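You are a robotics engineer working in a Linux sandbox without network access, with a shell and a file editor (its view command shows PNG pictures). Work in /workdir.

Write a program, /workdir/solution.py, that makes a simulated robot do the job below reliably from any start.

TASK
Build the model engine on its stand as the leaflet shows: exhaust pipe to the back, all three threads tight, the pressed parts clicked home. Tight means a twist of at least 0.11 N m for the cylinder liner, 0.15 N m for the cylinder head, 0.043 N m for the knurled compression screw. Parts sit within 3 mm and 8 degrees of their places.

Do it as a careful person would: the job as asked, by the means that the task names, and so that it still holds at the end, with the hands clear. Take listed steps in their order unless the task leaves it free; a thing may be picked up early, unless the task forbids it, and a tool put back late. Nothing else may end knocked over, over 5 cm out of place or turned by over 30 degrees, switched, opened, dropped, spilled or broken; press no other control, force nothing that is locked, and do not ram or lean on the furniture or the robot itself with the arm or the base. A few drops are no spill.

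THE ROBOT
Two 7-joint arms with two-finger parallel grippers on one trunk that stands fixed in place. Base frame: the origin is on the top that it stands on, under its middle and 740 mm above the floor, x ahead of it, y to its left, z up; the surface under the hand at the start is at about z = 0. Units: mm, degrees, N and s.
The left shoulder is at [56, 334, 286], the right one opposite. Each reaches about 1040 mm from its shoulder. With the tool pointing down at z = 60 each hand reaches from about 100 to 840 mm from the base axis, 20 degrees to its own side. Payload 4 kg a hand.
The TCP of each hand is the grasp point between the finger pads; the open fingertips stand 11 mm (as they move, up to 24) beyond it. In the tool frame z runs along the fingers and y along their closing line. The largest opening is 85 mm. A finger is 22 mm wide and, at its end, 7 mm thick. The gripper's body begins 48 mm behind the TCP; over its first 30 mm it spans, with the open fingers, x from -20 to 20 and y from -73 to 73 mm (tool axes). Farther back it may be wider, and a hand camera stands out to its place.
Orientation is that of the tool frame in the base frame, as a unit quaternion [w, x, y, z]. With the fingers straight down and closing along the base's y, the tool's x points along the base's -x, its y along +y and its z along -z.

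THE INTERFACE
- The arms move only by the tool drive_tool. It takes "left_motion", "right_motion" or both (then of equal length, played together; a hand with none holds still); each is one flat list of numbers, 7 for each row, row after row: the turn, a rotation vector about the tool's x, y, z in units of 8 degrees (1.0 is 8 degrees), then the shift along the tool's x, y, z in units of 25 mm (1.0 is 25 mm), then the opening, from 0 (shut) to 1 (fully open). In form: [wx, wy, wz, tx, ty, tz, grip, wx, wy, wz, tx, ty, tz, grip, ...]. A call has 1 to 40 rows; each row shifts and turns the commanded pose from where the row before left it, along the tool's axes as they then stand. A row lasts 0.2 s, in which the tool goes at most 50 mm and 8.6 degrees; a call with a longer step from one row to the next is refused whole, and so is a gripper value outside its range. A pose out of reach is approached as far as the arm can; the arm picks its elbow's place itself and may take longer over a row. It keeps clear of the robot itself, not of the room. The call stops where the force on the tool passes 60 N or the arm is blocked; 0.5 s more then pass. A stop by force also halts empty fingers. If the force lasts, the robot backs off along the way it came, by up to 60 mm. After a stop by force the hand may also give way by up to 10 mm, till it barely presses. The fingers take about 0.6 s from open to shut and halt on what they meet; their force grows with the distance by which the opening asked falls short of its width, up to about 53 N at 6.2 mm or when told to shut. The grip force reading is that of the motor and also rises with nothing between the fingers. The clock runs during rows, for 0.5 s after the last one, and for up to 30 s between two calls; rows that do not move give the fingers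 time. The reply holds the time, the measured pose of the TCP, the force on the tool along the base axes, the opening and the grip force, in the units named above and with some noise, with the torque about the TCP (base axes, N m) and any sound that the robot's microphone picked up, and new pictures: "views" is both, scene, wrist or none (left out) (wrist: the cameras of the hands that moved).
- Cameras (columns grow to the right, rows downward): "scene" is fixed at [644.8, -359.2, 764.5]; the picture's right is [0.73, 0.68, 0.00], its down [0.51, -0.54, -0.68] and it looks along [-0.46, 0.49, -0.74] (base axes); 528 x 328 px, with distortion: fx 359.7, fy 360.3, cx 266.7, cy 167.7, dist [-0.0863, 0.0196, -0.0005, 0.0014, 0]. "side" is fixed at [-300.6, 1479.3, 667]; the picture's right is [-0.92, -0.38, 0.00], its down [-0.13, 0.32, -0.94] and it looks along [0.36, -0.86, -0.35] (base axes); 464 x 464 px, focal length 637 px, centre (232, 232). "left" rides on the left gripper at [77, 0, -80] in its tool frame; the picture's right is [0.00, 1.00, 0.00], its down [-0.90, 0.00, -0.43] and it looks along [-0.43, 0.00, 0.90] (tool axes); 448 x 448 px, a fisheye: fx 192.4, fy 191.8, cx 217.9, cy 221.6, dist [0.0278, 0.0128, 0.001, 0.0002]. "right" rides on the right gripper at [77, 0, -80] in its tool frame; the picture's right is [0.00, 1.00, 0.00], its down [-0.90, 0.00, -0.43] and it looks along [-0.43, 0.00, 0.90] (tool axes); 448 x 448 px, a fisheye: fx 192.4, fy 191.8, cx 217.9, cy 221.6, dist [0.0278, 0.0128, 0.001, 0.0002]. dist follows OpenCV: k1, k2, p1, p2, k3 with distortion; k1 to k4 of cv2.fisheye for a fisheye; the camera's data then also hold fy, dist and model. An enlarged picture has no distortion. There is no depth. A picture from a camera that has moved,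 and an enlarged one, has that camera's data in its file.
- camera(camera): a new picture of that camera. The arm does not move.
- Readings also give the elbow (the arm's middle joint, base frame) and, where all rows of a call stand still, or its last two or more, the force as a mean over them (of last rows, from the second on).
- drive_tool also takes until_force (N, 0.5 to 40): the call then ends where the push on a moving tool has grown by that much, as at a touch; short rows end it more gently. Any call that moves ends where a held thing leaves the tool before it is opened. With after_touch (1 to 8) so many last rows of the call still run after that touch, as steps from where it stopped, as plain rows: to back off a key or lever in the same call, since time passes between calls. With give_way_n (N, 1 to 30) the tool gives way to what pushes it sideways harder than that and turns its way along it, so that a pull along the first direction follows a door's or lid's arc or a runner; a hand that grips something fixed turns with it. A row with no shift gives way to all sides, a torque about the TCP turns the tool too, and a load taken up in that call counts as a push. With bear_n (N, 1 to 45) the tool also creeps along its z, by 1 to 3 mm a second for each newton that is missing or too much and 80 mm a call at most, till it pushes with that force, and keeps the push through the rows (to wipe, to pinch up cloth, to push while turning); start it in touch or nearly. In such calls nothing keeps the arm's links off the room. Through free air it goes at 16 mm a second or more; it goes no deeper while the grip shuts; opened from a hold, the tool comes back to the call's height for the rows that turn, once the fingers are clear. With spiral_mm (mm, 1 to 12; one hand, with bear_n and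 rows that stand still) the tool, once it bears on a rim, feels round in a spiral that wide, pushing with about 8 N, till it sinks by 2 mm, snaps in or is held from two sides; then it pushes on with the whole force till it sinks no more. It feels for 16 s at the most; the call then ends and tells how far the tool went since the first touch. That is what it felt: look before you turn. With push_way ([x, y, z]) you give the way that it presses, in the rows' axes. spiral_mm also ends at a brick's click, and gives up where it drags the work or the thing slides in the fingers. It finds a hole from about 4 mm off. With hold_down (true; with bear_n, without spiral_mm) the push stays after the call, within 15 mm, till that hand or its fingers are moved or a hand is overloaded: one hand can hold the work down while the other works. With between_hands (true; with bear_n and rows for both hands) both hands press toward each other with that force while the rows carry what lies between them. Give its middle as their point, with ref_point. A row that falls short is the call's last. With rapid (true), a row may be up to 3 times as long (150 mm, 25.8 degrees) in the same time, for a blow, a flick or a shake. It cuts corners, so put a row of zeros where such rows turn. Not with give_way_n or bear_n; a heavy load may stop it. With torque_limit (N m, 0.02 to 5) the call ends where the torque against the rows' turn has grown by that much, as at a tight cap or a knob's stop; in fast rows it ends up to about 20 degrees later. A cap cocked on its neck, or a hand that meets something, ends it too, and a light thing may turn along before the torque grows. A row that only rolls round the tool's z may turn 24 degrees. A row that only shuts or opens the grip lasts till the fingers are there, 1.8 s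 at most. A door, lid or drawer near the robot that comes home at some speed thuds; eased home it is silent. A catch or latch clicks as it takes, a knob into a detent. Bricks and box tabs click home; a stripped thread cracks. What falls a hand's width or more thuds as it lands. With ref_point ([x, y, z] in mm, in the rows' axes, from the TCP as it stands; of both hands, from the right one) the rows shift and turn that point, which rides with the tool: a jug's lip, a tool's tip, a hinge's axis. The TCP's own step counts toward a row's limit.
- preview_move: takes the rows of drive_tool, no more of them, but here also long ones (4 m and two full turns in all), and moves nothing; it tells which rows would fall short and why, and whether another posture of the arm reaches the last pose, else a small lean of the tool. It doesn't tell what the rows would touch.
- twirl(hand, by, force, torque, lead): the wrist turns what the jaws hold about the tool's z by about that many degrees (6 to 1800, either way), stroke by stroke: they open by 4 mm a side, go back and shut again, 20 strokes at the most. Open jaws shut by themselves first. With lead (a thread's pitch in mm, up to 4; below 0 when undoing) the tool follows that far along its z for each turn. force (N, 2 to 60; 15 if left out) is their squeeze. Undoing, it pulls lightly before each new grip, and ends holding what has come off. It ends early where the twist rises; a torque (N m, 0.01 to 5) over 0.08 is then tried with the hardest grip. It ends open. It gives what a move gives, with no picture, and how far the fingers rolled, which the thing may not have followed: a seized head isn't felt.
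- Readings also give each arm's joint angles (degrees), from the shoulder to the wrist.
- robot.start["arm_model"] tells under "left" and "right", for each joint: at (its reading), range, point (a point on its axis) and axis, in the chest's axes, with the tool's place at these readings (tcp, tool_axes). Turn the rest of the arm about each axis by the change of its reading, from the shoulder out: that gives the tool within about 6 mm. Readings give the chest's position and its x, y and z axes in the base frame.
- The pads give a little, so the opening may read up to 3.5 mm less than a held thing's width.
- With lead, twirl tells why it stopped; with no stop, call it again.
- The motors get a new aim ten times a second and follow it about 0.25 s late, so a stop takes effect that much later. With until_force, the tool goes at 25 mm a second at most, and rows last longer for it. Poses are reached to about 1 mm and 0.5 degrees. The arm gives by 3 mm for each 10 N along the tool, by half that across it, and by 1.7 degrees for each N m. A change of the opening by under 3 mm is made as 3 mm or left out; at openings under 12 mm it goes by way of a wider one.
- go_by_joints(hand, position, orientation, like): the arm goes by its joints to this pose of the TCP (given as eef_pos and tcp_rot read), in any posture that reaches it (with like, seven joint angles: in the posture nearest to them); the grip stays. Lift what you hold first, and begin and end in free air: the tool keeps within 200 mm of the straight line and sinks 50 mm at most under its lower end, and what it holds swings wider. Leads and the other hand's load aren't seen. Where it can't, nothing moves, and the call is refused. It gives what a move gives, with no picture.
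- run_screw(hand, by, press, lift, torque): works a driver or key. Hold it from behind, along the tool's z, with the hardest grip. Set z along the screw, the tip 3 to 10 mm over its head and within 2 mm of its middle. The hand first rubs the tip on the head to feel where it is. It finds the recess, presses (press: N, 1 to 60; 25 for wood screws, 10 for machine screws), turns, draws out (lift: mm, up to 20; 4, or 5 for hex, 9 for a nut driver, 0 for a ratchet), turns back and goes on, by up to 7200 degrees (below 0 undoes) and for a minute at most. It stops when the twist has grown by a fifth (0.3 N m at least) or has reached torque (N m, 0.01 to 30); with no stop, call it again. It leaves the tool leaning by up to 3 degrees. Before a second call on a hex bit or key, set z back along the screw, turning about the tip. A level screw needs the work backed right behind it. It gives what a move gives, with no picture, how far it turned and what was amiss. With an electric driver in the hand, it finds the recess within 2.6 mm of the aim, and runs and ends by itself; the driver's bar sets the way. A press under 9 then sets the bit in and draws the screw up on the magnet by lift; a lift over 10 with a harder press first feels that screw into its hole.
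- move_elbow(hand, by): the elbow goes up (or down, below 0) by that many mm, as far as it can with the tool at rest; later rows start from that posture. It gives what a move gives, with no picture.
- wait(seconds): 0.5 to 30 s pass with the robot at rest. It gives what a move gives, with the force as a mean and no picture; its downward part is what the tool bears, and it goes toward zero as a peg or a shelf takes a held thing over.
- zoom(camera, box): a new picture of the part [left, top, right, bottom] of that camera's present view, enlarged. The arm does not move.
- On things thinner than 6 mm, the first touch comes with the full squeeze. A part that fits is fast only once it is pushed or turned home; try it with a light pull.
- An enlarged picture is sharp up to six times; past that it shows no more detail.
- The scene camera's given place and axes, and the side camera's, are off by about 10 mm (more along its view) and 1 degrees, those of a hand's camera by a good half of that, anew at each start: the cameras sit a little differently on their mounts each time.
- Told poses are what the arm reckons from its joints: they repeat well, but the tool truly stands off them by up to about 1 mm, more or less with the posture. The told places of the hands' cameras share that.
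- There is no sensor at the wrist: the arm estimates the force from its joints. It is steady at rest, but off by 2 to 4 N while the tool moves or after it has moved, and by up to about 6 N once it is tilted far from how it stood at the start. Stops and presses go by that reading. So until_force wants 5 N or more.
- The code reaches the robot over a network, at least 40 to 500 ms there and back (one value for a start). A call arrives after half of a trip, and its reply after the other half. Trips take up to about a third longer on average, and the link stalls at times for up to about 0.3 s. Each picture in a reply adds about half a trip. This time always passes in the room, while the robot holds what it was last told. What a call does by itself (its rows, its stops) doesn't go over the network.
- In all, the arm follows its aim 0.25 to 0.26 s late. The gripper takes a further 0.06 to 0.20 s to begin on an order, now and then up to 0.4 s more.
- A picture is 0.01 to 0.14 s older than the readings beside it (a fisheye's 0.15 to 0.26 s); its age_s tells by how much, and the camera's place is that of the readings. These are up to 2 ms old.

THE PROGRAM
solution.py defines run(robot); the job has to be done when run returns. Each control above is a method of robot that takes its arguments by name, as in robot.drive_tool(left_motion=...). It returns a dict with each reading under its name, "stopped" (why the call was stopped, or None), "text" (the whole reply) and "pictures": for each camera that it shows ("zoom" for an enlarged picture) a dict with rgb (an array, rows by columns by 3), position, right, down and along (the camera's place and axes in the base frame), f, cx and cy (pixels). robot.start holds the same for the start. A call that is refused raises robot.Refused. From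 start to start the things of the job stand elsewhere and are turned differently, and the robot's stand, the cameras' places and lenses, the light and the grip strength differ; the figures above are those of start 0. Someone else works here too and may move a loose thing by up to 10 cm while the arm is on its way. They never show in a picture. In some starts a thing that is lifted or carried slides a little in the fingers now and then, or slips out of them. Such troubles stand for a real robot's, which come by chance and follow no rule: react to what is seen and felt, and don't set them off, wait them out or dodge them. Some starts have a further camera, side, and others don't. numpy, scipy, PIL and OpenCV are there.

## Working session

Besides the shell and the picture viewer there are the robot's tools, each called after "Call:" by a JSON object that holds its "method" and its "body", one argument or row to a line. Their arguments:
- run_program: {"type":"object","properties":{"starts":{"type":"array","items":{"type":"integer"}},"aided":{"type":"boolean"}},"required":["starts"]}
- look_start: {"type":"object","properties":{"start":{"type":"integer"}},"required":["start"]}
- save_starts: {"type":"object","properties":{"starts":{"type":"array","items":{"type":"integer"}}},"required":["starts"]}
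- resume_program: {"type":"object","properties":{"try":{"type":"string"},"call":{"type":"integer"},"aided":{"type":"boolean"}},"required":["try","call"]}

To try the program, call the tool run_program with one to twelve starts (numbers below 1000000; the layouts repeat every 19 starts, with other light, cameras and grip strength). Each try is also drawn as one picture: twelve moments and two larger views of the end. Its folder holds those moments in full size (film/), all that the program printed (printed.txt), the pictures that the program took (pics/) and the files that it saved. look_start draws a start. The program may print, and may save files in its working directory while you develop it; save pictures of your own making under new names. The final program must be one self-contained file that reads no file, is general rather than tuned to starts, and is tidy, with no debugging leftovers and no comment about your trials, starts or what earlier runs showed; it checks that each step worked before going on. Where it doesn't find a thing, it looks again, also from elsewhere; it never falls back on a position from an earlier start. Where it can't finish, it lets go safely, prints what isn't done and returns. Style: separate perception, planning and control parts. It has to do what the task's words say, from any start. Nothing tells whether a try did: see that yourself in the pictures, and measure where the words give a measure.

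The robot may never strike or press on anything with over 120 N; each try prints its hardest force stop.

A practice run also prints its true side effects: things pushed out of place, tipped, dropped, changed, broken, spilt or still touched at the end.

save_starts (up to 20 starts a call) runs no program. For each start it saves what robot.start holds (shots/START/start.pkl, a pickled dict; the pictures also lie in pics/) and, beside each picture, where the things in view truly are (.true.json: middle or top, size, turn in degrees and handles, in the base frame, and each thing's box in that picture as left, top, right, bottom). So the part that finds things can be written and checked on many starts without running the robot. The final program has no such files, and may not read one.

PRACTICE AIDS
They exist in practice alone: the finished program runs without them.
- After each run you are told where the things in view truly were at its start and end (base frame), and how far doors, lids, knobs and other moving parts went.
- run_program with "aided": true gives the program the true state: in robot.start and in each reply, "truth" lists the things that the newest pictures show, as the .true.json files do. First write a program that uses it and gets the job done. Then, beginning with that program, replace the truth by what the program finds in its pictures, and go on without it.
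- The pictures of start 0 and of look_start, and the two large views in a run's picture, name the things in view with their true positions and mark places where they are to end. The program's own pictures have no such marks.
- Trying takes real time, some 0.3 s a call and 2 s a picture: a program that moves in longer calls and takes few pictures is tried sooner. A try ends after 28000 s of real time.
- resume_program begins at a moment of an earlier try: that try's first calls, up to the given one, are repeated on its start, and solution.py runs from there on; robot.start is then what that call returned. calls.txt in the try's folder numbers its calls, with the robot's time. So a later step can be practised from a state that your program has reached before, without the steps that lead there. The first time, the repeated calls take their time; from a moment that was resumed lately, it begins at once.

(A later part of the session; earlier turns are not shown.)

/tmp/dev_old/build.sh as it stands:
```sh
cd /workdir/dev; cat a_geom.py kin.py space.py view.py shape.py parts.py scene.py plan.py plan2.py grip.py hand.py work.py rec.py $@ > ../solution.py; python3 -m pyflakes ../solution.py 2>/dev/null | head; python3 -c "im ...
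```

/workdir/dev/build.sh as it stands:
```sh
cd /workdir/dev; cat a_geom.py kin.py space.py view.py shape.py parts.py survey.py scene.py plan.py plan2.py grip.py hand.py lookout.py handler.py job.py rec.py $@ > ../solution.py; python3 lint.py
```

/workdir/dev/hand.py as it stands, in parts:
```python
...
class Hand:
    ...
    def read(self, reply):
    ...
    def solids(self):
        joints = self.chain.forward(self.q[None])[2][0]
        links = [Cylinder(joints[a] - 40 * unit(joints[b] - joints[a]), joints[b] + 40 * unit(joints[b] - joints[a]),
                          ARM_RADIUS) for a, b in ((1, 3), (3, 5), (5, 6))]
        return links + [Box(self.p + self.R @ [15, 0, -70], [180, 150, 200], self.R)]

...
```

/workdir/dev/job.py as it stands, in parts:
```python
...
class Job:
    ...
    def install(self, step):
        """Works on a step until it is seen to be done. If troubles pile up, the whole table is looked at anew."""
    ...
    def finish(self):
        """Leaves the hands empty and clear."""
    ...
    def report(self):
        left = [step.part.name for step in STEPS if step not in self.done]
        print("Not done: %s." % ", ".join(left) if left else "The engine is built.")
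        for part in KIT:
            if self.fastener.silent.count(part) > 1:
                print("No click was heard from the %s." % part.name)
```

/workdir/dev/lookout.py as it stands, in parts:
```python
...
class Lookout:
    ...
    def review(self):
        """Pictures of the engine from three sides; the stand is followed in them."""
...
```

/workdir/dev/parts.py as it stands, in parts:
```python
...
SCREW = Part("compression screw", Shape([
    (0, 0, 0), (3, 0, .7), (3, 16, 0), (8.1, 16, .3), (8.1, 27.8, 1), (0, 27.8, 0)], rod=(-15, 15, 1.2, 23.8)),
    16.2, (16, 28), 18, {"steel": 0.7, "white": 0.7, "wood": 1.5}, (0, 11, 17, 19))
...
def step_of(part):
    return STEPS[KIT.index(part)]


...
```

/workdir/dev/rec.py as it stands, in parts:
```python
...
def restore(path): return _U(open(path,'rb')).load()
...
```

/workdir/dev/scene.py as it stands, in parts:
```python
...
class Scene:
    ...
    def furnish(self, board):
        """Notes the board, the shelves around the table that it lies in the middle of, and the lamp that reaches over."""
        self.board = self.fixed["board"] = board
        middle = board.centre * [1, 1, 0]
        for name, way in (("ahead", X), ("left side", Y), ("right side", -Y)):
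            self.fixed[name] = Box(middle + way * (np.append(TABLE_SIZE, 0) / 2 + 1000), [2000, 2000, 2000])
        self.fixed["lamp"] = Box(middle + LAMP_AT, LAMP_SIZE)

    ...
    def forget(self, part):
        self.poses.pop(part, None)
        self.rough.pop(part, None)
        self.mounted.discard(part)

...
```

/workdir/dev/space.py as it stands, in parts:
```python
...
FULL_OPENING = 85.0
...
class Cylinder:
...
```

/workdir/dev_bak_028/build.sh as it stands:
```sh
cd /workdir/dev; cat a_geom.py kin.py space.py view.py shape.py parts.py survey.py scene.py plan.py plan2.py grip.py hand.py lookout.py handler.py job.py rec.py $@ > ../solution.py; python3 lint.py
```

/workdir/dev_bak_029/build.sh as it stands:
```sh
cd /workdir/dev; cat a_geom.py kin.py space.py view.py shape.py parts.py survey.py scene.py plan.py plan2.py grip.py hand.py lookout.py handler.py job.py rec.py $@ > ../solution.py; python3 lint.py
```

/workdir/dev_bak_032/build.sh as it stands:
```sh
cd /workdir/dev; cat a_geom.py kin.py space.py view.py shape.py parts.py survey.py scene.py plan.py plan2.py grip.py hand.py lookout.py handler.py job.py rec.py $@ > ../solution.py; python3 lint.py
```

```bash
cd /workdir/dev; cat shape.py survey.py; cat /tmp/o1.py /tmp/s9.py; cat hist.py lint.py; ls /workdir/runs/033_start1009 /workdir/runs/032_start1009
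```

```text
class Shape:
    """A turned part. The profile's corners are (radius, height over the foot, how plainly the rim shows),
    from the inside over the foot and up the outside; a rod may stand out along the part's x."""

    CELL = 0.2

    def __init__(self, profile, rod=None):
        self.profile, self.rod = np.array(profile, float), rod
        self.radius, self.length = self.profile[:, :2].max(axis=0)
        self.reach = max(np.hypot(self.radius, self.length / 2), rod[1] if rod else 0)
        corners = np.vstack([self.profile[:, :2], self.profile[::-1, :2] * [-1, 1]]) + [self.radius + 1, 1]
        grid = np.zeros((int((self.length + 2) / self.CELL), int((2 * self.radius + 2) / self.CELL)), np.uint8)
        for half in np.split(corners, 2):
            cv2.fillPoly(grid, [np.round(half / self.CELL * 16).astype(np.int32)], 1, shift=4)
        self.grid = cv2.erode(grid, np.ones((3, 3), np.uint8)).astype(bool)
        self.drums = [(max(a[0], b[0]), a[1], b[1]) for a, b in zip(self.profile, self.profile[1:]) if b[1] > a[1]]
        rims = [(circle(r, h, spacing=self.reach / 14), plain) for r, h, plain in self.profile if plain > 0]
        self.rims = *joined([rim for rim, _ in rims]), np.concatenate([[plain] * len(rim[0]) for rim, plain in rims])

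    def contains(self, points):
        row = ((points[..., 2] + 1) / self.CELL + 0.5).astype(int)
        column = ((np.hypot(points[..., 0], points[..., 1]) + self.radius + 1) / self.CELL + 0.5).astype(int)
        return self.grid[np.clip(row, 0, len(self.grid) - 1), np.minimum(column, self.grid.shape[1] - 1)]

    def outlines(self, eye):
        """The lines along which the sides turn away from an eye in the part's frame."""
        across, bearing = np.hypot(eye[0], eye[1]) + 1e-6, np.arctan2(eye[1], eye[0])
        lines = []
        for (r0, h0, _), (r1, h1, _) in zip(self.profile[:-1], self.profile[1:]):
            if h1 - h0 > 2:
                cosine = (r0 + (r1 - r0) / (h1 - h0) * (eye[2] - h0)) / across
                for side in ((-1, 1) if abs(cosine) < 1 else ()):
                    angle = bearing + side * np.arccos(cosine)
                    out = np.array([np.cos(angle), np.sin(angle), 0])
                    lines.append(segment(r0 * out + h0 * Z, r1 * out + h1 * Z, self.reach / 14))
        return lines

    def rod_outlines(self, eye):
        start, end, radius, height = self.rod
        out = radius * unit(np.cross(X, eye - height * Z))
        lines = [segment(start * X + height * Z + side * out, end * X + height * Z + side * out, self.reach / 25)
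                 for side in (-1, 1)]
        for x in (start, end):
            points, tangents = circle(radius, x, spacing=self.reach / 14)
            lines.append((points[:, [2, 0, 1]] + height * Z, tangents[:, [2, 0, 1]]))
        return lines

    def edges(self, eye, with_rod=True):
        """Points, tangents and weights of the edges that the part itself does not hide."""
        lines = self.outlines(eye) + (self.rod_outlines(eye) if self.rod and with_rod else [])
        points, tangents = joined([self.rims] + lines)
        weights = np.append(self.rims[2], np.ones(len(points) - len(self.rims[2])))
        steps = 0.6 * (3.4 * self.reach) ** np.linspace(0, 1, 22)
        shown = ~self.contains(points[:, None] + unit(eye - points)[:, None] * steps[:, None]).any(axis=1)
        return points[shown], tangents[shown], weights[shown]


class Pose:
    """Where a part's middle is and how the part is turned; its z leads from the foot to the top."""

    def __init__(self, shape, centre, rot):
        self.shape, self.centre, self.rot = shape, np.array(centre, float), np.array(rot, float)
        self.score = self.fit = 0.0

    @property
    def axis(self):
        return self.rot[:, 2]

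    @property
    def foot(self):
        return self.at(0)

    @property
    def tilt(self):
        return angle_between(self.axis, Z)

    @property
    def yaw(self):
        return heading(self.rot[:, 0])

    def at(self, height):
        return self.centre + self.axis * (height - self.shape.length / 2)

    def moved(self, step):
        return Pose(self.shape, self.centre + step[:3], from_rotvec(step[3:]) @ self.rot)

    def flipped(self):
        other = copy.copy(self)
        other.rot = self.rot @ turn(X, 180)
        return other

    def carried(self, p, R):
        """This pose, given in a frame at p and R, in the frame around that one."""
        return Pose(self.shape, p + R @ self.centre, R @ self.rot)

    def seen_from(self, p, R):
        return Pose(self.shape, (self.centre - p) @ R, R.T @ self.rot)

    def solids(self):
        solids = [Cylinder(self.at(low), self.at(high), radius) for radius, low, high in self.shape.drums]
        if self.shape.rod:
            start, end, radius, height = self.shape.rod
            solids.append(Cylinder(*(self.at(height) + x * self.rot[:, 0] for x in (start, end)), radius))
        return solids

    def bottom(self):
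        """The height of the part's lowest point."""
        lean = np.sqrt(max(0.0, 1 - self.axis[2] ** 2))
        lows = [self.at(height)[2] - radius * lean for radius, height, _ in self.shape.profile]
        if self.shape.rod:
            start, end, radius, height = self.shape.rod
            lows += [self.at(height)[2] + x * self.rot[2, 0] - radius for x in (start, end)]
        return min(lows)

    def edges(self, view, with_rod=True):
        points, tangents, weights = self.shape.edges((view.place - self.foot) @ self.rot, with_rod)
        return points @ self.rot.T + self.foot, tangents @ self.rot.T, weights


def sphere_directions(count):
    height = np.linspace(1, -1, count)
    angle = np.arange(count) * np.pi * (3 - np.sqrt(5))
    return np.column_stack([np.sqrt(1 - height ** 2) * np.cos(angle), np.sqrt(1 - height ** 2) * np.sin(angle), height])


def square_grid(reach, step):
    line = np.arange(-(reach // step), reach // step + 1) * step
    return np.stack(np.meshgrid(line, line), axis=-1).reshape(-1, 2)


EDGE_BY_CHANCE = 0.3


def slide(pose, views, reach, step, with_rod=False):
    """Slides the part's outline over each picture and moves the part to where the best places meet."""
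    offsets = square_grid(reach, step)
    normal, pull, score = 0.02 * np.eye(3), 0.02 * pose.centre, 0.0
    for view in views:
        points, tangents, weights = pose.edges(view, with_rod)
        pixels, normals, seen = view.trace(points, tangents)
        scale = view.scale(pose.centre)
        scores = (view.support(pixels, normals, offsets * scale, step * scale * 0.6) - EDGE_BY_CHANCE) @ (weights * seen)
        ray = unit(view.rays(view.project(pose.centre) + offsets[scores.argmax()] * scale))
        across = np.eye(3) - np.outer(ray, ray)
        normal, pull, score = normal + across, pull + across @ view.place, score + scores.max()
    found = pose.moved(np.append(np.linalg.solve(normal, pull) - pose.centre, np.zeros(3)))
    found.score = score
    return found


def rate(pose, views, with_rod=True):
    """Sets how much of the part's edges the pictures bear out, in sum (score) and on average (fit)."""
    borne = total = 0.0
    for view in views:
        points, tangents, weights = pose.edges(view, with_rod)
        pixels, normals, seen = view.trace(points, tangents)
        blur = max(1.0, 0.3 * view.scale(pose.centre))
        borne += view.support(pixels, normals, np.zeros((1, 2)), blur)[0] @ (weights * seen)
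        total += weights @ seen
    pose.score, pose.fit = borne - EDGE_BY_CHANCE * total, borne / max(total, 1.0)
    return pose


def refine(pose, views, reaches=(1.5, 1.0, 0.7, 0.5, 0.35, 0.3), with_rod=True, prior=None):
    """Draws the part's edges onto those of the pictures. A prior is a pose and its 6 x 6 stiffness."""
    for reach in reaches:
        rows, errors, trust = [], [], []
        for view in views:
            points, tangents, weights = pose.edges(view, with_rod)
            pixels, normals, seen = view.trace(points, tangents)
            scale = view.scale(pose.centre)
            found, strength = view.snap(pixels, normals, max(1.0, reach * scale))
            error = np.sum((found - pixels) * normals, axis=1) / scale
            push = view.lift(points, normals) / scale
            rows.append(np.hstack([push, np.cross(points - pose.centre, push)]))
            errors.append(error)
            trust.append(weights * seen * strength / (1 + (error / reach) ** 2))
        J, error, weight = np.vstack(rows), np.concatenate(errors), np.concatenate(trust)
        normal, pull = J.T @ (J * weight[:, None]) + np.diag([0.1] * 3 + [10.0] * 3), J.T @ (weight * error)
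        if prior:
            expected, stiffness = prior
            normal = normal + stiffness
            pull = pull + stiffness @ np.append(expected.centre - pose.centre, np.cross(pose.axis, expected.axis))
        pose = pose.moved(np.linalg.solve(normal, pull))
    return rate(pose, views, with_rod)


def stiffness(shift, spin):
    """A prior's weights from the deviations to be expected, in mm and degrees."""
    return np.diag(1 / np.append(np.broadcast_to(shift, 3), np.radians(np.broadcast_to(spin, 3))) ** 2)


def best_of(poses):
    return max(poses, key=lambda pose: pose.score)


def track(pose, views, reach, rise=0.3, lean=0.3):
    """Follows a thing that may have shifted sideways, and by about so much in height and tilt."""
    ray = np.mean([unit(pose.centre - view.place) for view in views], axis=0)
    for step in (reach / 6, 0.5):
        shift = slide(pose, views, 6 * step, step).centre - pose.centre
        pose = pose.moved(np.append(shift - ray * shift[2] / ray[2], np.zeros(3)))
    return refine(pose, views, with_rod=False, prior=(pose, stiffness((3, 3, rise), (lean, lean, 3))))


def find_rod(pose, views, angles=range(0, 360, 3)):
    """Turns the part about its axis until its rod matches the pictures."""
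    turned = best_of(rate(Pose(pose.shape, pose.centre, pose.rot @ turn(Z, angle)), views) for angle in angles)
    return refine(turned, views, (0.7, 0.5, 0.35, 0.3), prior=(pose, stiffness(0.2, (0.3, 0.3, 10))))


def search(shape, near, views, reach=12.0):
    """The pose of a part that lies near a point, turned any way."""
    step = max(1.2, shape.reach / 12)
    rough = [slide(Pose(shape, near, frame_about(axis)), views, reach, step) for axis in sphere_directions(260)]
    picked = []
    for pose in sorted(rough, key=lambda p: -p.score):
        if len(picked) < 5 and all(angle_between(pose.axis, other.axis) > 22 for other in picked):
            picked.append(pose)
    picked += [rough[0], rough[-1]]
    picked += [pose.flipped() for pose in picked[:3]]
    best = best_of(refine(slide(pose, views, 3 * step, step * 0.6), views, with_rod=False) for pose in picked)
    best = best_of([best, refine(best.flipped(), views, with_rod=False)])
    return find_rod(best, views) if shape.rod else best


def rested(pose, views, level):
    """A part that seems to stand nearly square on a top is taken to stand quite so, if the pictures allow it."""
    tilt = 180 * round(pose.tilt / 180)
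    if abs(pose.tilt - tilt) > 7 or abs(pose.bottom() - level) > 4:
        return pose
    square = Pose(pose.shape, pose.centre, turn(Z, pose.yaw) @ turn(X, tilt))
    square = refine(square, views, (0.7, 0.5, 0.35, 0.3), prior=(square, stiffness(3, (0.02, 0.02, 1))))
    square.centre[2] = level + pose.shape.length / 2
    return square if square.score > 0.75 * pose.score else pose


def find_in_hand(expected, view, pads, closing):
    """The pose of a held part. It may have slid down between the pads, or turned about their closing line."""
    frame = np.kron(np.eye(2), frame_about(closing))
    firm = frame @ stiffness((0.6, 0.6, 0.3), 1.0) @ frame.T
    arm = expected.axis * ((expected.centre - pads) @ expected.axis)
    sink = np.append(4 * unit(np.cross(closing, np.cross(closing, Z))), np.zeros(3))
    swing = np.radians(8) * np.append(np.cross(closing, arm), closing)
    loose = np.linalg.inv(np.linalg.inv(firm) + np.outer(sink, sink) + np.outer(swing, swing))
    kept = refine(expected, [view], prior=(expected, firm))
    rough = [slide(expected.moved(a * sink + b * swing), [view], 4, 1.0, with_rod=True)
             for a in range(-1, 5) for b in np.arange(-5, 5.1, 0.5)]
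    starts = sorted(rough, key=lambda pose: -pose.score)[:4] + [kept]
    moved = best_of(refine(pose, [view], prior=(expected, loose)) for pose in starts)
    ends = np.array([view.project(np.array([pose.foot, pose.at(pose.shape.length)])) for pose in (expected, kept, moved)])
    _, kept_is_off, moved_is_off = np.linalg.norm(ends - ends[0], axis=2).max(axis=1) > view.scale(kept.centre)
    return moved if moved_is_off and moved.score > (0.8 if kept_is_off else 1.2) * kept.score else kept


# ----------------------------------------------------------------------------
# Perception: the table as seen from above
# ----------------------------------------------------------------------------

CELL = 2.0
GROUND = np.stack(np.meshgrid(np.arange(-40, 721, CELL), np.arange(-660, 661, CELL), indexing="ij"), axis=-1)
BOARD_SIZE, TABLE_SIZE = np.array([240.0, 660.0, 15.0]), np.array([800.0, 1240.0])
LEAFLET_WIDTH, LEAFLET_HEIGHT, LEAFLET_LEAN = 420.0, 310.0, 26.0

# Logarithms of red over green, blue over green and brightness, each with its spread.
COLOURS = {
    "board": ((-0.14, 0.16, 4.53), (0.05, 0.05, 0.30)),
    "table": ((0.22, -0.28, 4.96), (0.05, 0.05, 0.35)),
    "white": ((0.08, -0.13, 5.35), (0.05, 0.06, 0.15)),
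    "steel": ((0.04, -0.02, 4.50), (0.06, 0.07, 0.45)),
    "black": ((0.02, 0.03, 3.25), (0.10, 0.10, 0.35)),
    "blue": ((-0.72, 0.45, 4.25), (0.20, 0.12, 0.45)),
    "green": ((-0.45, -0.42, 4.30), (0.15, 0.15, 0.50)),
    "red": ((1.15, 0.00, 4.20), (0.30, 0.15, 0.45)),
    "brass": ((0.28, -0.90, 4.70), (0.10, 0.15, 0.45)),
    "yellow": ((0.27, -1.35, 4.80), (0.08, 0.20, 0.28)),
    "wood": ((0.45, -0.45, 4.55), (0.08, 0.10, 0.35)),
}


def ground_at(height):
    return np.dstack([GROUND, np.broadcast_to(height, GROUND.shape[:2])])


def flatten(view, height):
    """A picture's colours, laid out on the ground grid at this height, and the cells that it covers."""
    pixels = view.project(ground_at(height)).astype(np.float32)
    image = np.log(cv2.GaussianBlur(view.rgb.astype(np.float32), (0, 0), 0.8) + 12)
    red, green, blue = cv2.split(cv2.remap(image, pixels, None, cv2.INTER_LINEAR))
    return np.dstack([red - green, blue - green, (red + green + blue) / 3]), view.inside(pixels, 1)


def disc(radius):
    size = 2 * int(round(radius / CELL)) + 1
    return cv2.getStructuringElement(cv2.MORPH_ELLIPSE, (size, size))


def blueness(views, height, region, threshold):
    """For each cell, from -1 where the pictures show no blue to 1 where they do.
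    The threshold is drawn from what each camera sees in the region."""
    layers = [(image[..., 1] - image[..., 0], seen) for image, seen in (flatten(view, height) for view in views)]
< truncated lines 304-341 >
...ard, lambda samples: np.median(samples) - 0.16)
    match, middle, yaw = find_rectangle(-blue * on_board, Stand.SIZE, range(-90, 90, 4))

    def borne_out(stand):
        total = 0.0
        for view in views:
            pixels, normals, seen = view.trace(*stand.edges()[:2])
            if seen.any():
                total += ((view.support(pixels, normals, square_grid(10, 1), 1.0) - EDGE_BY_CHANCE) @ seen).max()
        return total

    both = [Stand([*middle, BOARD_SIZE[2]], wrap(yaw + extra)) for extra in (0, 180)]
    likeness = (lambda stand: stand.rot[:, 0] @ former.rot[:, 0]) if former else borne_out
    return max(both, key=likeness) if match > 0.35 else None


def colour_cast(samples, start):
    """The commonest hue among the samples near a first guess."""
    for spread in (0.1, 0.06, 0.04, 0.04):
        weight = np.exp(-np.sum((samples[:, :2] - start) ** 2, axis=1) / spread ** 2)
        start = (weight @ samples[:, :2] + start) / (weight.sum() + 1)
    return start


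def shading(brightness, bare, level):
    """How brightly a surface is lit from place to place, as told by its bare cells."""
    small, bare = brightness[::4, ::4], bare[::4, ::4]
    smooth = np.full(small.shape, level, np.float32)
    for sigma, spread in ((12, 0.6), (8, 0.4), (4, 0.3)):
        weight = bare * np.exp(-((small - smooth) / spread) ** 2)
        share = cv2.GaussianBlur(weight, (0, 0), sigma) + 0.02
        smooth += cv2.GaussianBlur((small - smooth) * weight, (0, 0), sigma) / share
    return cv2.resize(smooth, brightness.shape[::-1])


def hidden(view, solids, height):
    """The cells at this height that solids hide from a view."""
    mask, eye = np.zeros(GROUND.shape[:2], np.uint8), view.place
    for solid in solids:
        rays = solid.corners(4.0) - eye
        shadow = eye[:2] + rays[:, :2] * (eye[2] - height) / np.maximum(-rays[:, 2:], 20)
        cells = ((shadow - GROUND[0, 0]) / CELL)[:, ::-1]
        cv2.fillConvexPoly(mask, cv2.convexHull(cells.round().astype(np.int32)), 1)
    return mask > 0


def colour_shares(samples):
    """For each sample, how likely it has each of the known colours."""
    means, spreads = np.array(list(COLOURS.values()), np.float32).transpose(1, 0, 2)
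    odds = (1 + np.sum(((samples[:, None] - means) / spreads) ** 2, axis=2) / 6) ** -5
    return odds / (odds.sum(axis=1, keepdims=True) + 2e-4)


class Overview:
    """Pictures from above, with the light evened out and each cell sorted into the known colours."""

    HEIGHT = 18.0

    def __init__(self, views, board, solids):
        self.views, self.layers = views, []
        edge = board.distance(ground_at(board.centre[2]))
        self.on_board = edge < 0
        surfaces = {"board": edge < -5, "table": edge > 8}
        flat = [flatten(view, self.HEIGHT) for view in views]
        casts = {}
        for hand in {view.hand for view in views}:
            cast = np.zeros(2)
            for name, region in surfaces.items():
                samples = [image[seen & region][::7] for view, (image, seen) in zip(views, flat) if view.hand is hand]
                casts[hand, name] = cast = colour_cast(np.vstack(samples) - COLOURS[name][0], cast)
        for view, (image, seen) in zip(views, flat):
            seen &= ~hidden(view, solids + view.near_things, self.HEIGHT)
            image -= self.light(image, {name: (seen & region, casts[view.hand, name]) for name, region in surfaces.items()})
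            self.layers.append((colour_shares(image[seen]), seen))
        self.level = BOARD_SIZE[2] * self.on_board
        self.things = self.covered(self.level + 10)
        on_table = (np.abs(GROUND - board.centre[:2]) < TABLE_SIZE / 2 - 60).all(axis=2)
        self.likely = (on_table & (self.find_clutter({}).outline > 0)) * np.clip(1.3 - edge / 400, 0, 1)

    def light(self, image, surfaces):
        """What the light and the camera add to the colours, as told by the bare board and table."""
        bare, brightness = {}, {}
        for name, (region, cast) in surfaces.items():
            rest = image - np.float32(COLOURS[name][0])
            bare[name], brightness[name] = region & (np.linalg.norm(rest[..., :2] - cast, axis=2) < 0.09), rest[..., 2]
        level = np.median(np.concatenate([brightness[name][bare[name]] for name in surfaces] + [[0.0]]))
        board, table = (np.dstack([np.broadcast_to(cast, GROUND.shape), shading(brightness[name], bare[name], level)])
                        for name, (_, cast) in surfaces.items())
        return np.where(self.on_board[..., None], board, table)

    def share(self, colours):
        """For each picture, how likely each cell has one of these weighted colours, and the cells that it shows."""
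        for shares, seen in self.layers:
            likely = np.zeros(seen.shape, np.float32)
            likely[seen] = shares @ [colours.get(name, 0) for name in COLOURS]
            yield likely, seen

    def merged(self, maps, height, doubt):
        """The weighted mean of one map for each picture, for things at this height."""
        total = np.zeros(GROUND.shape, np.float32)
        for view, (values, weight) in zip(self.views, maps):
            cells = (view.on_plane(view.project(ground_at(height)), self.HEIGHT)[..., :2] - GROUND[0, 0]) / CELL
            planes = np.dstack([values * weight, weight]).astype(np.float32)
            total += cv2.remap(planes, cells[..., ::-1].astype(np.float32), None, cv2.INTER_LINEAR)
        return total[..., 0] / np.maximum(total[..., 1] + doubt, 1)

    def covered(self, height):
        """For each cell at this height, from -1 where the bare table or board shows to 1 where something covers it."""
        votes = [(1 - 2 * (table + board * self.on_board), seen)
                 for (table, seen), (board, _) in zip(self.share({"table": 1}), self.share({"board": 1}))]
        return self.merged(votes, height, 0.0)

    def find_leaflet(self):
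        """The leaflet's solid, found by its foot."""
        evidence = np.where(self.on_board, -1, self.covered(2.0))
        match, middle, yaw = find_rectangle(evidence, (120, LEAFLET_WIDTH), range(-32, 33, 4), open_back=True)
        if match < 0.4:
            return None
        foot, rot = np.append(middle, 0) - turn(Z, yaw) @ [60, 0, 0], turn(Z, yaw) @ turn(Y, LEAFLET_LEAN)
        return Box(foot + rot @ [80, 0, LEAFLET_HEIGHT / 2 + 5], [160, LEAFLET_WIDTH + 10, LEAFLET_HEIGHT + 10], rot)

    def find_clutter(self, places):
        """Whatever large thing lies on the table, apart from the parts at these places."""
        mask = (cv2.GaussianBlur(self.things, (0, 0), 1.5) > 0) & ~self.on_board
        for part, place in places.items():
            mask &= np.linalg.norm(GROUND - place[:2], axis=2) > part.shape.reach + 6
        mask = cv2.morphologyEx(mask.astype(np.uint8), cv2.MORPH_CLOSE, disc(6))
        return Heap(cv2.morphologyEx(mask, cv2.MORPH_OPEN, disc(32)) > 0)

    def match(self, part):
        """For each cell, how well the colour and the size of what lies there suit a part."""
        hole, core, apart, height = part.spot
        radius = np.linalg.norm(square_grid(44, CELL), axis=1).reshape(45, 45)
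        inner, outer, middle = ((ring / max(1, ring.sum())).astype(np.float32) for ring in (
            (radius >= hole) & (radius <= core), (radius > apart) & (radius <= apart + 7), radius < hole - 3))
        kernel = inner - outer - 0.5 * middle
        maps = [(cv2.filter2D(likely, -1, kernel), cv2.filter2D(seen.astype(np.float32), -1, inner) ** 2)
                for likely, seen in self.share(part.colours)]
        colour = self.merged(maps, self.level + height, 0.3)
        return colour * (0.5 + 0.25 * cv2.filter2D(self.things, -1, kernel)) * self.likely

    def peaks(self, match, count):
        match = match.copy()
        for _ in range(count):
            cell = np.unravel_index(match.argmax(), match.shape)
            if match[cell] > 0.06:
                yield cell
            match[np.linalg.norm(GROUND - GROUND[cell], axis=2) < 25] = 0

    def place_at(self, part, cell):
        return np.append(GROUND[cell], self.level[cell] + min(part.shape.length / 2, part.shape.radius + 9))

    def sightings(self, part, within=None):
        """The likeliest places of a part, the best first: anywhere, or on a plate."""
        region = within.distance(ground_at(within.centre[2])) < 15 if within else 1
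        return [self.place_at(part, cell) for cell in self.peaks(self.match(part) * region, 5 if within else 3)]

    def find_parts(self, parts):
        """The places of these parts, shared out so that no two get the same."""
        matches = [self.match(part) for part in parts]
        spots = []
        for _, cell in sorted((-match[cell], cell) for match in matches for cell in self.peaks(match, 3)):
            if not any(spot[cell] for spot in spots):
                spots.append(np.linalg.norm(GROUND - GROUND[cell], axis=2) < 18)
        scores = np.array([[match[spot].max() for spot in spots] for match in matches]).reshape(len(parts), -1)
        return {parts[i]: self.place_at(parts[i], next(self.peaks(matches[i] * spots[j], 1)))
                for i, j in zip(*linear_sum_assignment(-np.sqrt(scores.clip(0)))) if scores[i, j] > 0.06}


class Heap:
    """A soft thing of unknown height, taken to rise steeply from its outline."""

    def __init__(self, mask):
        inside, outside = (cv2.distanceTransform(m.astype(np.uint8), cv2.DIST_L2, 5) for m in (mask, ~mask))
        self.outline = np.minimum(outside - inside, 500) * CELL

    def distance(self, points):
        cells = np.clip(np.round((points[..., :2] - GROUND[0, 0]) / CELL).astype(int), 0, np.array(self.outline.shape) - 1)
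        beside, height = self.outline[cells[..., 0], cells[..., 1]], points[..., 2]
        return np.maximum(np.maximum(beside, height - 140), (height - 10 + 1.5 * beside) / 1.8)
import sys; sys.path.insert(0,'/workdir/dev')
from off import *
open_solution()
import io
TRACE[0]=io.StringIO()
def state(run,cp):
    import pickle
    job=restore(f'/workdir/runs/{run}/cp_{cp}.pkl'); return job
def views_of(job,L,a,b):
    out=[]
    for i,(n,k,e,t) in enumerate(L['log'],1):
        if n=='zoom' and a<=i<=b:
            h=[h for h in job.hands if h.name==k['camera']][0]; h.part=h.held=None; h.read(e['state']); out.append(View(e['pictures']['zoom'],h))
    return out
def resume(run,cp,stop=None):
    import re
    n=int(re.search(r'CP %s (\d+)'%cp,open(f'/workdir/runs/{run}/trace.txt').read()).group(1))
    L=load(run); F=Fake(L,stop); F.i=n; REC.robot=F; REC.Refused=F.Refused; REC.log=[None]*n; REC.start=L['start']
    globals()['checkpoint']=lambda *a:None
    job=state(run,cp); return job,L
exec(open('/tmp/o1.py').read())
import json,re,traceback,time
job=state('033_start1009','screw'); sc=job.scene; sc.blocked=[]
def pic(n,h):
    d='/workdir/runs/032_start1009/pics/%d_zoom'%n; j=json.load(open(d+'.json')); j['rgb']=cv2.imread(d+'.png')[...,::-1].copy(); v=View(j,h); v.blockers=v.near_things=[]; return v
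views=[pic(n,job.hands[0]) for n in (868,870,872)]
cv2.imwrite('/tmp/a.png',np.hstack([cv2.resize(v.rgb,(340,340)) for v in views])[...,::-1])
for h in job.hands:
    views=[pic(n,h) for n in (868,870,872)]
    pose=search(SCREW.shape,np.array([349,-232,23.]),views); print(pose.centre,pose.tilt,heading(pose.axis),pose.fit,pose.rot[:,0],pose.bottom())
import pickle
sc.forget(SCREW); sc.poses[SCREW]=pose
sc.fixed['holder']=Cylinder([325,-270,15],[325,-270,29],12.5)
print(sc.fixed['leaflet'].centre)
for o in list(sc.rough):
    print(o.name,sc.rough[o])
sc.forget(CAP); sc.poses[TANK]=Pose(TANK.shape,[268,-157,44.5],np.eye(3)); sc.rough.pop(TANK)
print(len(turning_grips(SCREW,pose,STANDING)),sorted({g.lean for g in turning_grips(SCREW,pose,STANDING)}))
for h in job.hands: print([(g.lean,round(g.cost,1)) for g in feasible(turning_grips(SCREW,pose,STANDING),h)])
try:
    g=job.choose_grip(step_of(SCREW),pose); print(g.lean,g.attitude)
except Exception: traceback.print_exc()
sc.blocked=[]; sc.furnish(sc.board)
g=job.choose_grip(step_of(SCREW),pose); print(g.lean,g.attitude,g.hand.name,g.p,g.R,g.opening,g.held.centre)
import sys; sys.path.insert(0,'/workdir/dev')
from loadlog import *
np.set_printoptions(precision=1,suppress=True,linewidth=200)
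L=load(sys.argv[1]); a,b=int(sys.argv[2]),int(sys.argv[3]); name=sys.argv[4] if len(sys.argv)>4 else None
for i,(n,k,e,tag) in enumerate(L['log'],1):
    if not a<=i<=b: continue
    h=k.get('hand') or k.get('camera') or ('left' if 'left_motion' in k else 'right')
    if h+'_eef_pos' in e:
        o={x:y for x,y in k.items() if 'motion' not in x and x not in('push_way','hand','position','orientation','like')}
        print(i,n[:5],h[0],'t%.0f'%e['clock'],np.array(e[h+'_eef_pos']),'F',np.round(e[h+'_force']).astype(int),'q',np.round(e[h+'_joint angles']).astype(int),('like',np.round(k['like']).astype(int).tolist()) if 'like' in k and np.abs(np.array(k['like'])-e[h+'_joint angles']).max()>6 else '','w',e[h+'_width'],len(k.get(h+'_motion',[]))//7 or '',o or '',(e['stopped'] or '')[:70])
    else: print(i,n,e.get('refused',''),np.round(k['like']).astype(int) if 'like' in k else '',[(t['centre'],t['tilt'],t['yaw']) for t in e.get('truth',[]) if name and name in t['name']])
import dis,builtins,types,ast,sys,re
src=open('/workdir/solution.py').read(); code=compile(src,'s','exec'); g={'__name__':'m'}; exec(code,g)
used=set()
def walk(c):
    for i in dis.get_instructions(c):
        if i.opname in('LOAD_GLOBAL','LOAD_NAME'):
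            used.add(i.argval)
            if i.opname=='LOAD_GLOBAL' and i.argval not in g and not hasattr(builtins,i.argval) and i.argval!='REC': print('undefined',i.argval,'in',c.co_name)
    for k in c.co_consts:
        if isinstance(k,types.CodeType): walk(k)
walk(code)
t=ast.parse(src); defs={n.name for n in ast.walk(t) if isinstance(n,(ast.FunctionDef,ast.ClassDef))}|{n.attr for n in ast.walk(t) if isinstance(n,ast.Attribute) and isinstance(n.ctx,ast.Store)}|{n.id for n in ast.walk(t) if isinstance(n,ast.Name) and isinstance(n.ctx,ast.Store)}
loads={n.attr for n in ast.walk(t) if isinstance(n,ast.Attribute) and isinstance(n.ctx,ast.Load)}
import numpy as np,cv2,copy
from scipy.spatial.transform import Rotation
known=set().union(*(dir(x) for x in (np,np.ndarray,np.linalg,np.random,np.random.Generator,cv2,dict,list,set,str,Rotation,copy)))
print('unknown attrs',sorted(loads-defs-known))
print('unused',sorted(n for n in g if n not in used and not n.startswith('__')), sorted(n.name for c in ast.walk(t) if isinstance(c,ast.ClassDef) for n in c.body if isinstance(n,ast.FunctionDef) and n.name not in loads and not n.name.startswith('__')))
/workdir/runs/032_start1009:
calls.txt
film
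film.png
pics
printed.txt
solution.py

/workdir/runs/033_start1009:
calls.txt
cp_cap.pkl
cp_filter.pkl
cp_head.pkl
cp_jacket.pkl
cp_liner.pkl
cp_piston.pkl
cp_ring.pkl
cp_screw.pkl
cp_tank.pkl
cp_venturi.pkl
film
film.png
log.pkl
pics
printed.txt
solution.py
trace.txt
```

```bash
cd /workdir/runs/032_start1009; cat printed.txt; sed -n '770,812p' calls.txt | cut -c1-220; grep -n "CP" ../033_start1009/trace.txt; cat /workdir/dev/t1.py /workdir/dev/t2.py
```

```text
Looking again: the cylinder liner slipped out of the fingers.
Looking again: the cylinder liner slipped out of the fingers.
Looking again: the cylinder liner slipped out of the fingers.
Looking again: the exhaust ring slipped out of the fingers.
Looking again: the exhaust ring slipped out of the fingers.
Looking again: the cylinder head slipped out of the fingers.
Looking again: the left arm was stopped: stopped (left hand): the arm was blocked (hand on something outside); the commanded pose is now the measured one.
Looking again: the compression screw slipped out of the fingers.
Looking again: zero-size array to reduction operation minimum which has no identity.
Looking again: zero-size array to reduction operation minimum which has no identity.
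Looking again: zero-size array to reduction operation minimum which has no identity.
Giving up: the compression screw would not go on.
Not done: compression screw, venturi, air filter, fuel tank, tank cap.
770 2034.4 s go_by_joints
771 2034.5 s zoom
772 2037.1 s go_by_joints
773 2037.2 s zoom
774 2039.5 s go_by_joints
775 2039.6 s zoom
776 2044.2 s go_by_joints
777 2044.3 s zoom
778 2049.5 s go_by_joints
779 2049.7 s zoom
780 2052.5 s go_by_joints
781 2052.7 s zoom
782 2060.6 s drive_tool
783 2073.5 s go_by_joints
784 2073.6 s zoom
785 2077.7 s drive_tool
786 2078.5 s drive_tool
787 2079.3 s drive_tool
788 2080.2 s drive_tool
789 2081.4 s drive_tool
790 2081.6 s zoom
791 2083.8 s drive_tool
792 2085.3 s go_by_joints
793 2086.7 s go_by_joints
794 2086.8 s zoom
795 2089.3 s go_by_joints
796 2089.5 s zoom
797 2092.1 s go_by_joints
798 2094.4 s go_by_joints
799 2094.5 s zoom
800 2104.3 s go_by_joints
801 2104.4 s zoom
802 2106.5 s go_by_joints
803 2106.7 s zoom
804 2110.4 s go_by_joints
805 2110.6 s zoom
806 2112.7 s go_by_joints
807 2112.8 s zoom
808 2116.9 s go_by_joints
809 2117.0 s zoom
810 2126.5 s go_by_joints
811 2126.6 s zoom
812 2129.7 s go_by_joints
5:CP liner 53
26:CP ring 144
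43:CP jacket 207
53:CP piston 242
68:CP head 288
90:CP screw 380
125:CP venturi 502
146:CP filter 574
162:CP tank 625
172:CP cap 658
def stood(part,foot,yaws=range(0,360,15)):
    return [Pose(part.shape,foot+part.shape.length/2*Z,turn(Z,y)) for y in yaws]
def over(cell,part,goals,without,rise):
    hand,held=cell.fetch(part,goals,without)
    goal,posture,cost=best_goal(hand,part,held,goals(hand),without)
    hand.travel(posture); held=cell.check_held(hand,part,held)
    p,R=tool_for(held,goal)
    hand.line(p+(rise+3)*Z,R,step=12); hand.settle(p+rise*Z,R)
    return hand,held,goal,p,R
def main(robot):
    cell=Cell(robot); truth_scene(cell,TRUE)
    for h in cell.hands: h.park()
    for h in cell.hands: cell.calibrate(cell.use(h))
    checkpoint(cell,'cal')
    part=LINER; goals=lambda h: stood(part,h.stand.at(Stand.BORE-6*Z))
    hand,held,goal,p,R=over(cell,part,goals,(part,),29)
    checkpoint((cell,hand,held,goal,p,R),'over')
    robot.verbose=True
    hand.line(p-1*Z,R,step=2,until_force=6); log(hand.p-p,hand.force)
    hand.drive([hand.row()]*3,bear_n=8); log(hand.p-p,hand.force)
    checkpoint((cell,hand,held,goal,p,R),'on')
    for i in range(3):
        hand.read(robot.twirl(hand=hand.name,by=360,force=20,torque=0.14,lead=1.0)); log(hand.p-p,hand.force,hand.q[6],hand.width)
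        hand.zoom(goal.centre,50); log(true_of(part))
def main(robot):
    cell=Cell(robot); sc=cell.scene
    for h in cell.hands: h.line(h.p+(390-h.p[2])*Z)
    sc.fixed['unknown']=Box([450,0,150],[600,1400,300]); 
    for h in cell.hands: h.park()
    for h,ys in zip(cell.hands,((380,190,0),(-380,-190))):
        cell.use(h); robot.tag='over'
        for y in ys:
            for x in (170,440):
                t=np.array([x,y,10.]); q=choose_view(h,t,185,460,Z)
                if q is None: print('none',x,y); continue
                h.travel(q); h.zoom(t,185)
    del sc.fixed['unknown']; truth_scene(cell,TRUE); robot.tag='stand'
    for h in cell.hands: cell.calibrate(cell.use(h))
    pickle.dump({h.name:h.mount for h in cell.hands},open('mounts.pkl','wb'))
```

```bash
cd /workdir/dev; cat > t4.py <<'EOF'
def main(robot):
    import traceback
    job=restore('/workdir/runs/033_start1009/cp_screw.pkl'); sc=job.scene
    sc.blocked=[]; sc.furnish(sc.board)
    for h in job.hands:
        h.part=h.held=None; h.read(robot.start); h.opening=min(h.width,FULL_OPENING)
    for h in job.hands: h.planner.other_solids=h.planner.other.solids()
    sc.forget(SCREW); sc.rough[SCREW]=np.array([349,-232,23.])
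    sc.fixed['holder']=Cylinder([325,-270,15],[325,-270,29],12.5)
    try:
        job.lookout.review()
        job.install(step_of(SCREW))
    except Exception: traceback.print_exc(file=__import__('sys').stdout)
    job.finish(); job.report()
EOF
sh build.sh t4.py
```

```text
unknown attrs ['Pickler', 'Unpickler', '__module__', 'drive_tool', 'format_exc', 'go_by_joints', 'print_exc', 'stdout']
unused ['Job', 'run', 'time'] ['build', 'persistent_id', 'persistent_load']
```

Call:
{"method": "resume_program", "body": {
  "try": "032_start1009",
  "call": 799,
  "aided": true
}}

```text
start 1009: the program ran to its end; ended at 4973 s after 1086 calls; force stops 0; side effects: none; picture: runs/034_start1009/film.png
truly, at the start (base frame, mm): exhaust ring middle [215.0, 287.0, 21.0], turned -55.0 degrees; finned jacket middle [274.0, 164.0, 26.0], turned 142.0 degrees; fuel tank middle [268.0, -157.0, 45.0], turned 66.0 degrees; cylinder liner middle [88.0, 184.0, 16.0], turned -147.0 degrees; contra piston middle [320.0, 280.0, 23.0], turned -90.0 degrees; cylinder head middle [132.0, -275.0, 21.0], turned -103.0 degrees; knurled compression screw middle [325.0, -270.0, 29.0], turned -90.0 degrees; intake venturi middle [372.0, -6.0, 23.0], turned -169.0 degrees; air filter middle [352.0, 147.0, 27.0], turned 124.0 degrees; tank cap middle [256.0, -333.0, 12.0], turned -47.0 degrees; model engine leaflet middle [511.0, -52.0, 133.0], turned -89.0 degrees; engine board middle [265.0, 10.0, 15.0], turned -90.0 degrees; engine crankcase middle [225.0, 10.0, 59.0], turned -90.0 degrees
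truly, at the end (base frame, mm): exhaust ring middle [205.0, 242.0, 21.0], turned -57.0 degrees; finned jacket middle [225.0, 16.0, 98.0], turned 59.0 degrees; fuel tank middle [268.0, -157.0, 45.0], turned 66.0 degrees; cylinder liner middle [225.0, 15.0, 103.0], turned 120.0 degrees; contra piston middle [225.0, 15.0, 129.0], turned 142.0 degrees; cylinder head middle [334.0, 4.0, 27.0], turned 18.0 degrees; knurled compression screw middle [309.0, 108.0, 23.0], turned 10.0 degrees; intake venturi middle [372.0, -6.0, 23.0], turned -169.0 degrees; air filter middle [340.0, 188.0, 27.0], turned 105.0 degrees; tank cap middle [339.0, -80.0, 27.0], turned -31.0 degrees
Looking again: the fingers met something on the way to the compression screw.
Looking again: the fingers met something on the way to the compression screw.
Looking again: there is no way to take hold of the compression screw.
Looking again: the fingers did not close on the compression screw.
Traceback (most recent call last):
  File "solution.py", line 2595, in main
    job.install(step_of(SCREW))
    ~~~~~~~~~~~^^^^^^^^^^^^^^^^
  File "solution.py", line 2440, in install
    raise NoWay("the %s would not go on" % step.part.name)
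<run_path>.NoWay: the compression screw would not go on
Not done: cylinder liner, exhaust ring, finned jacket, contra piston, cylinder head, compression screw, venturi, air filter, fuel tank, tank cap.
```

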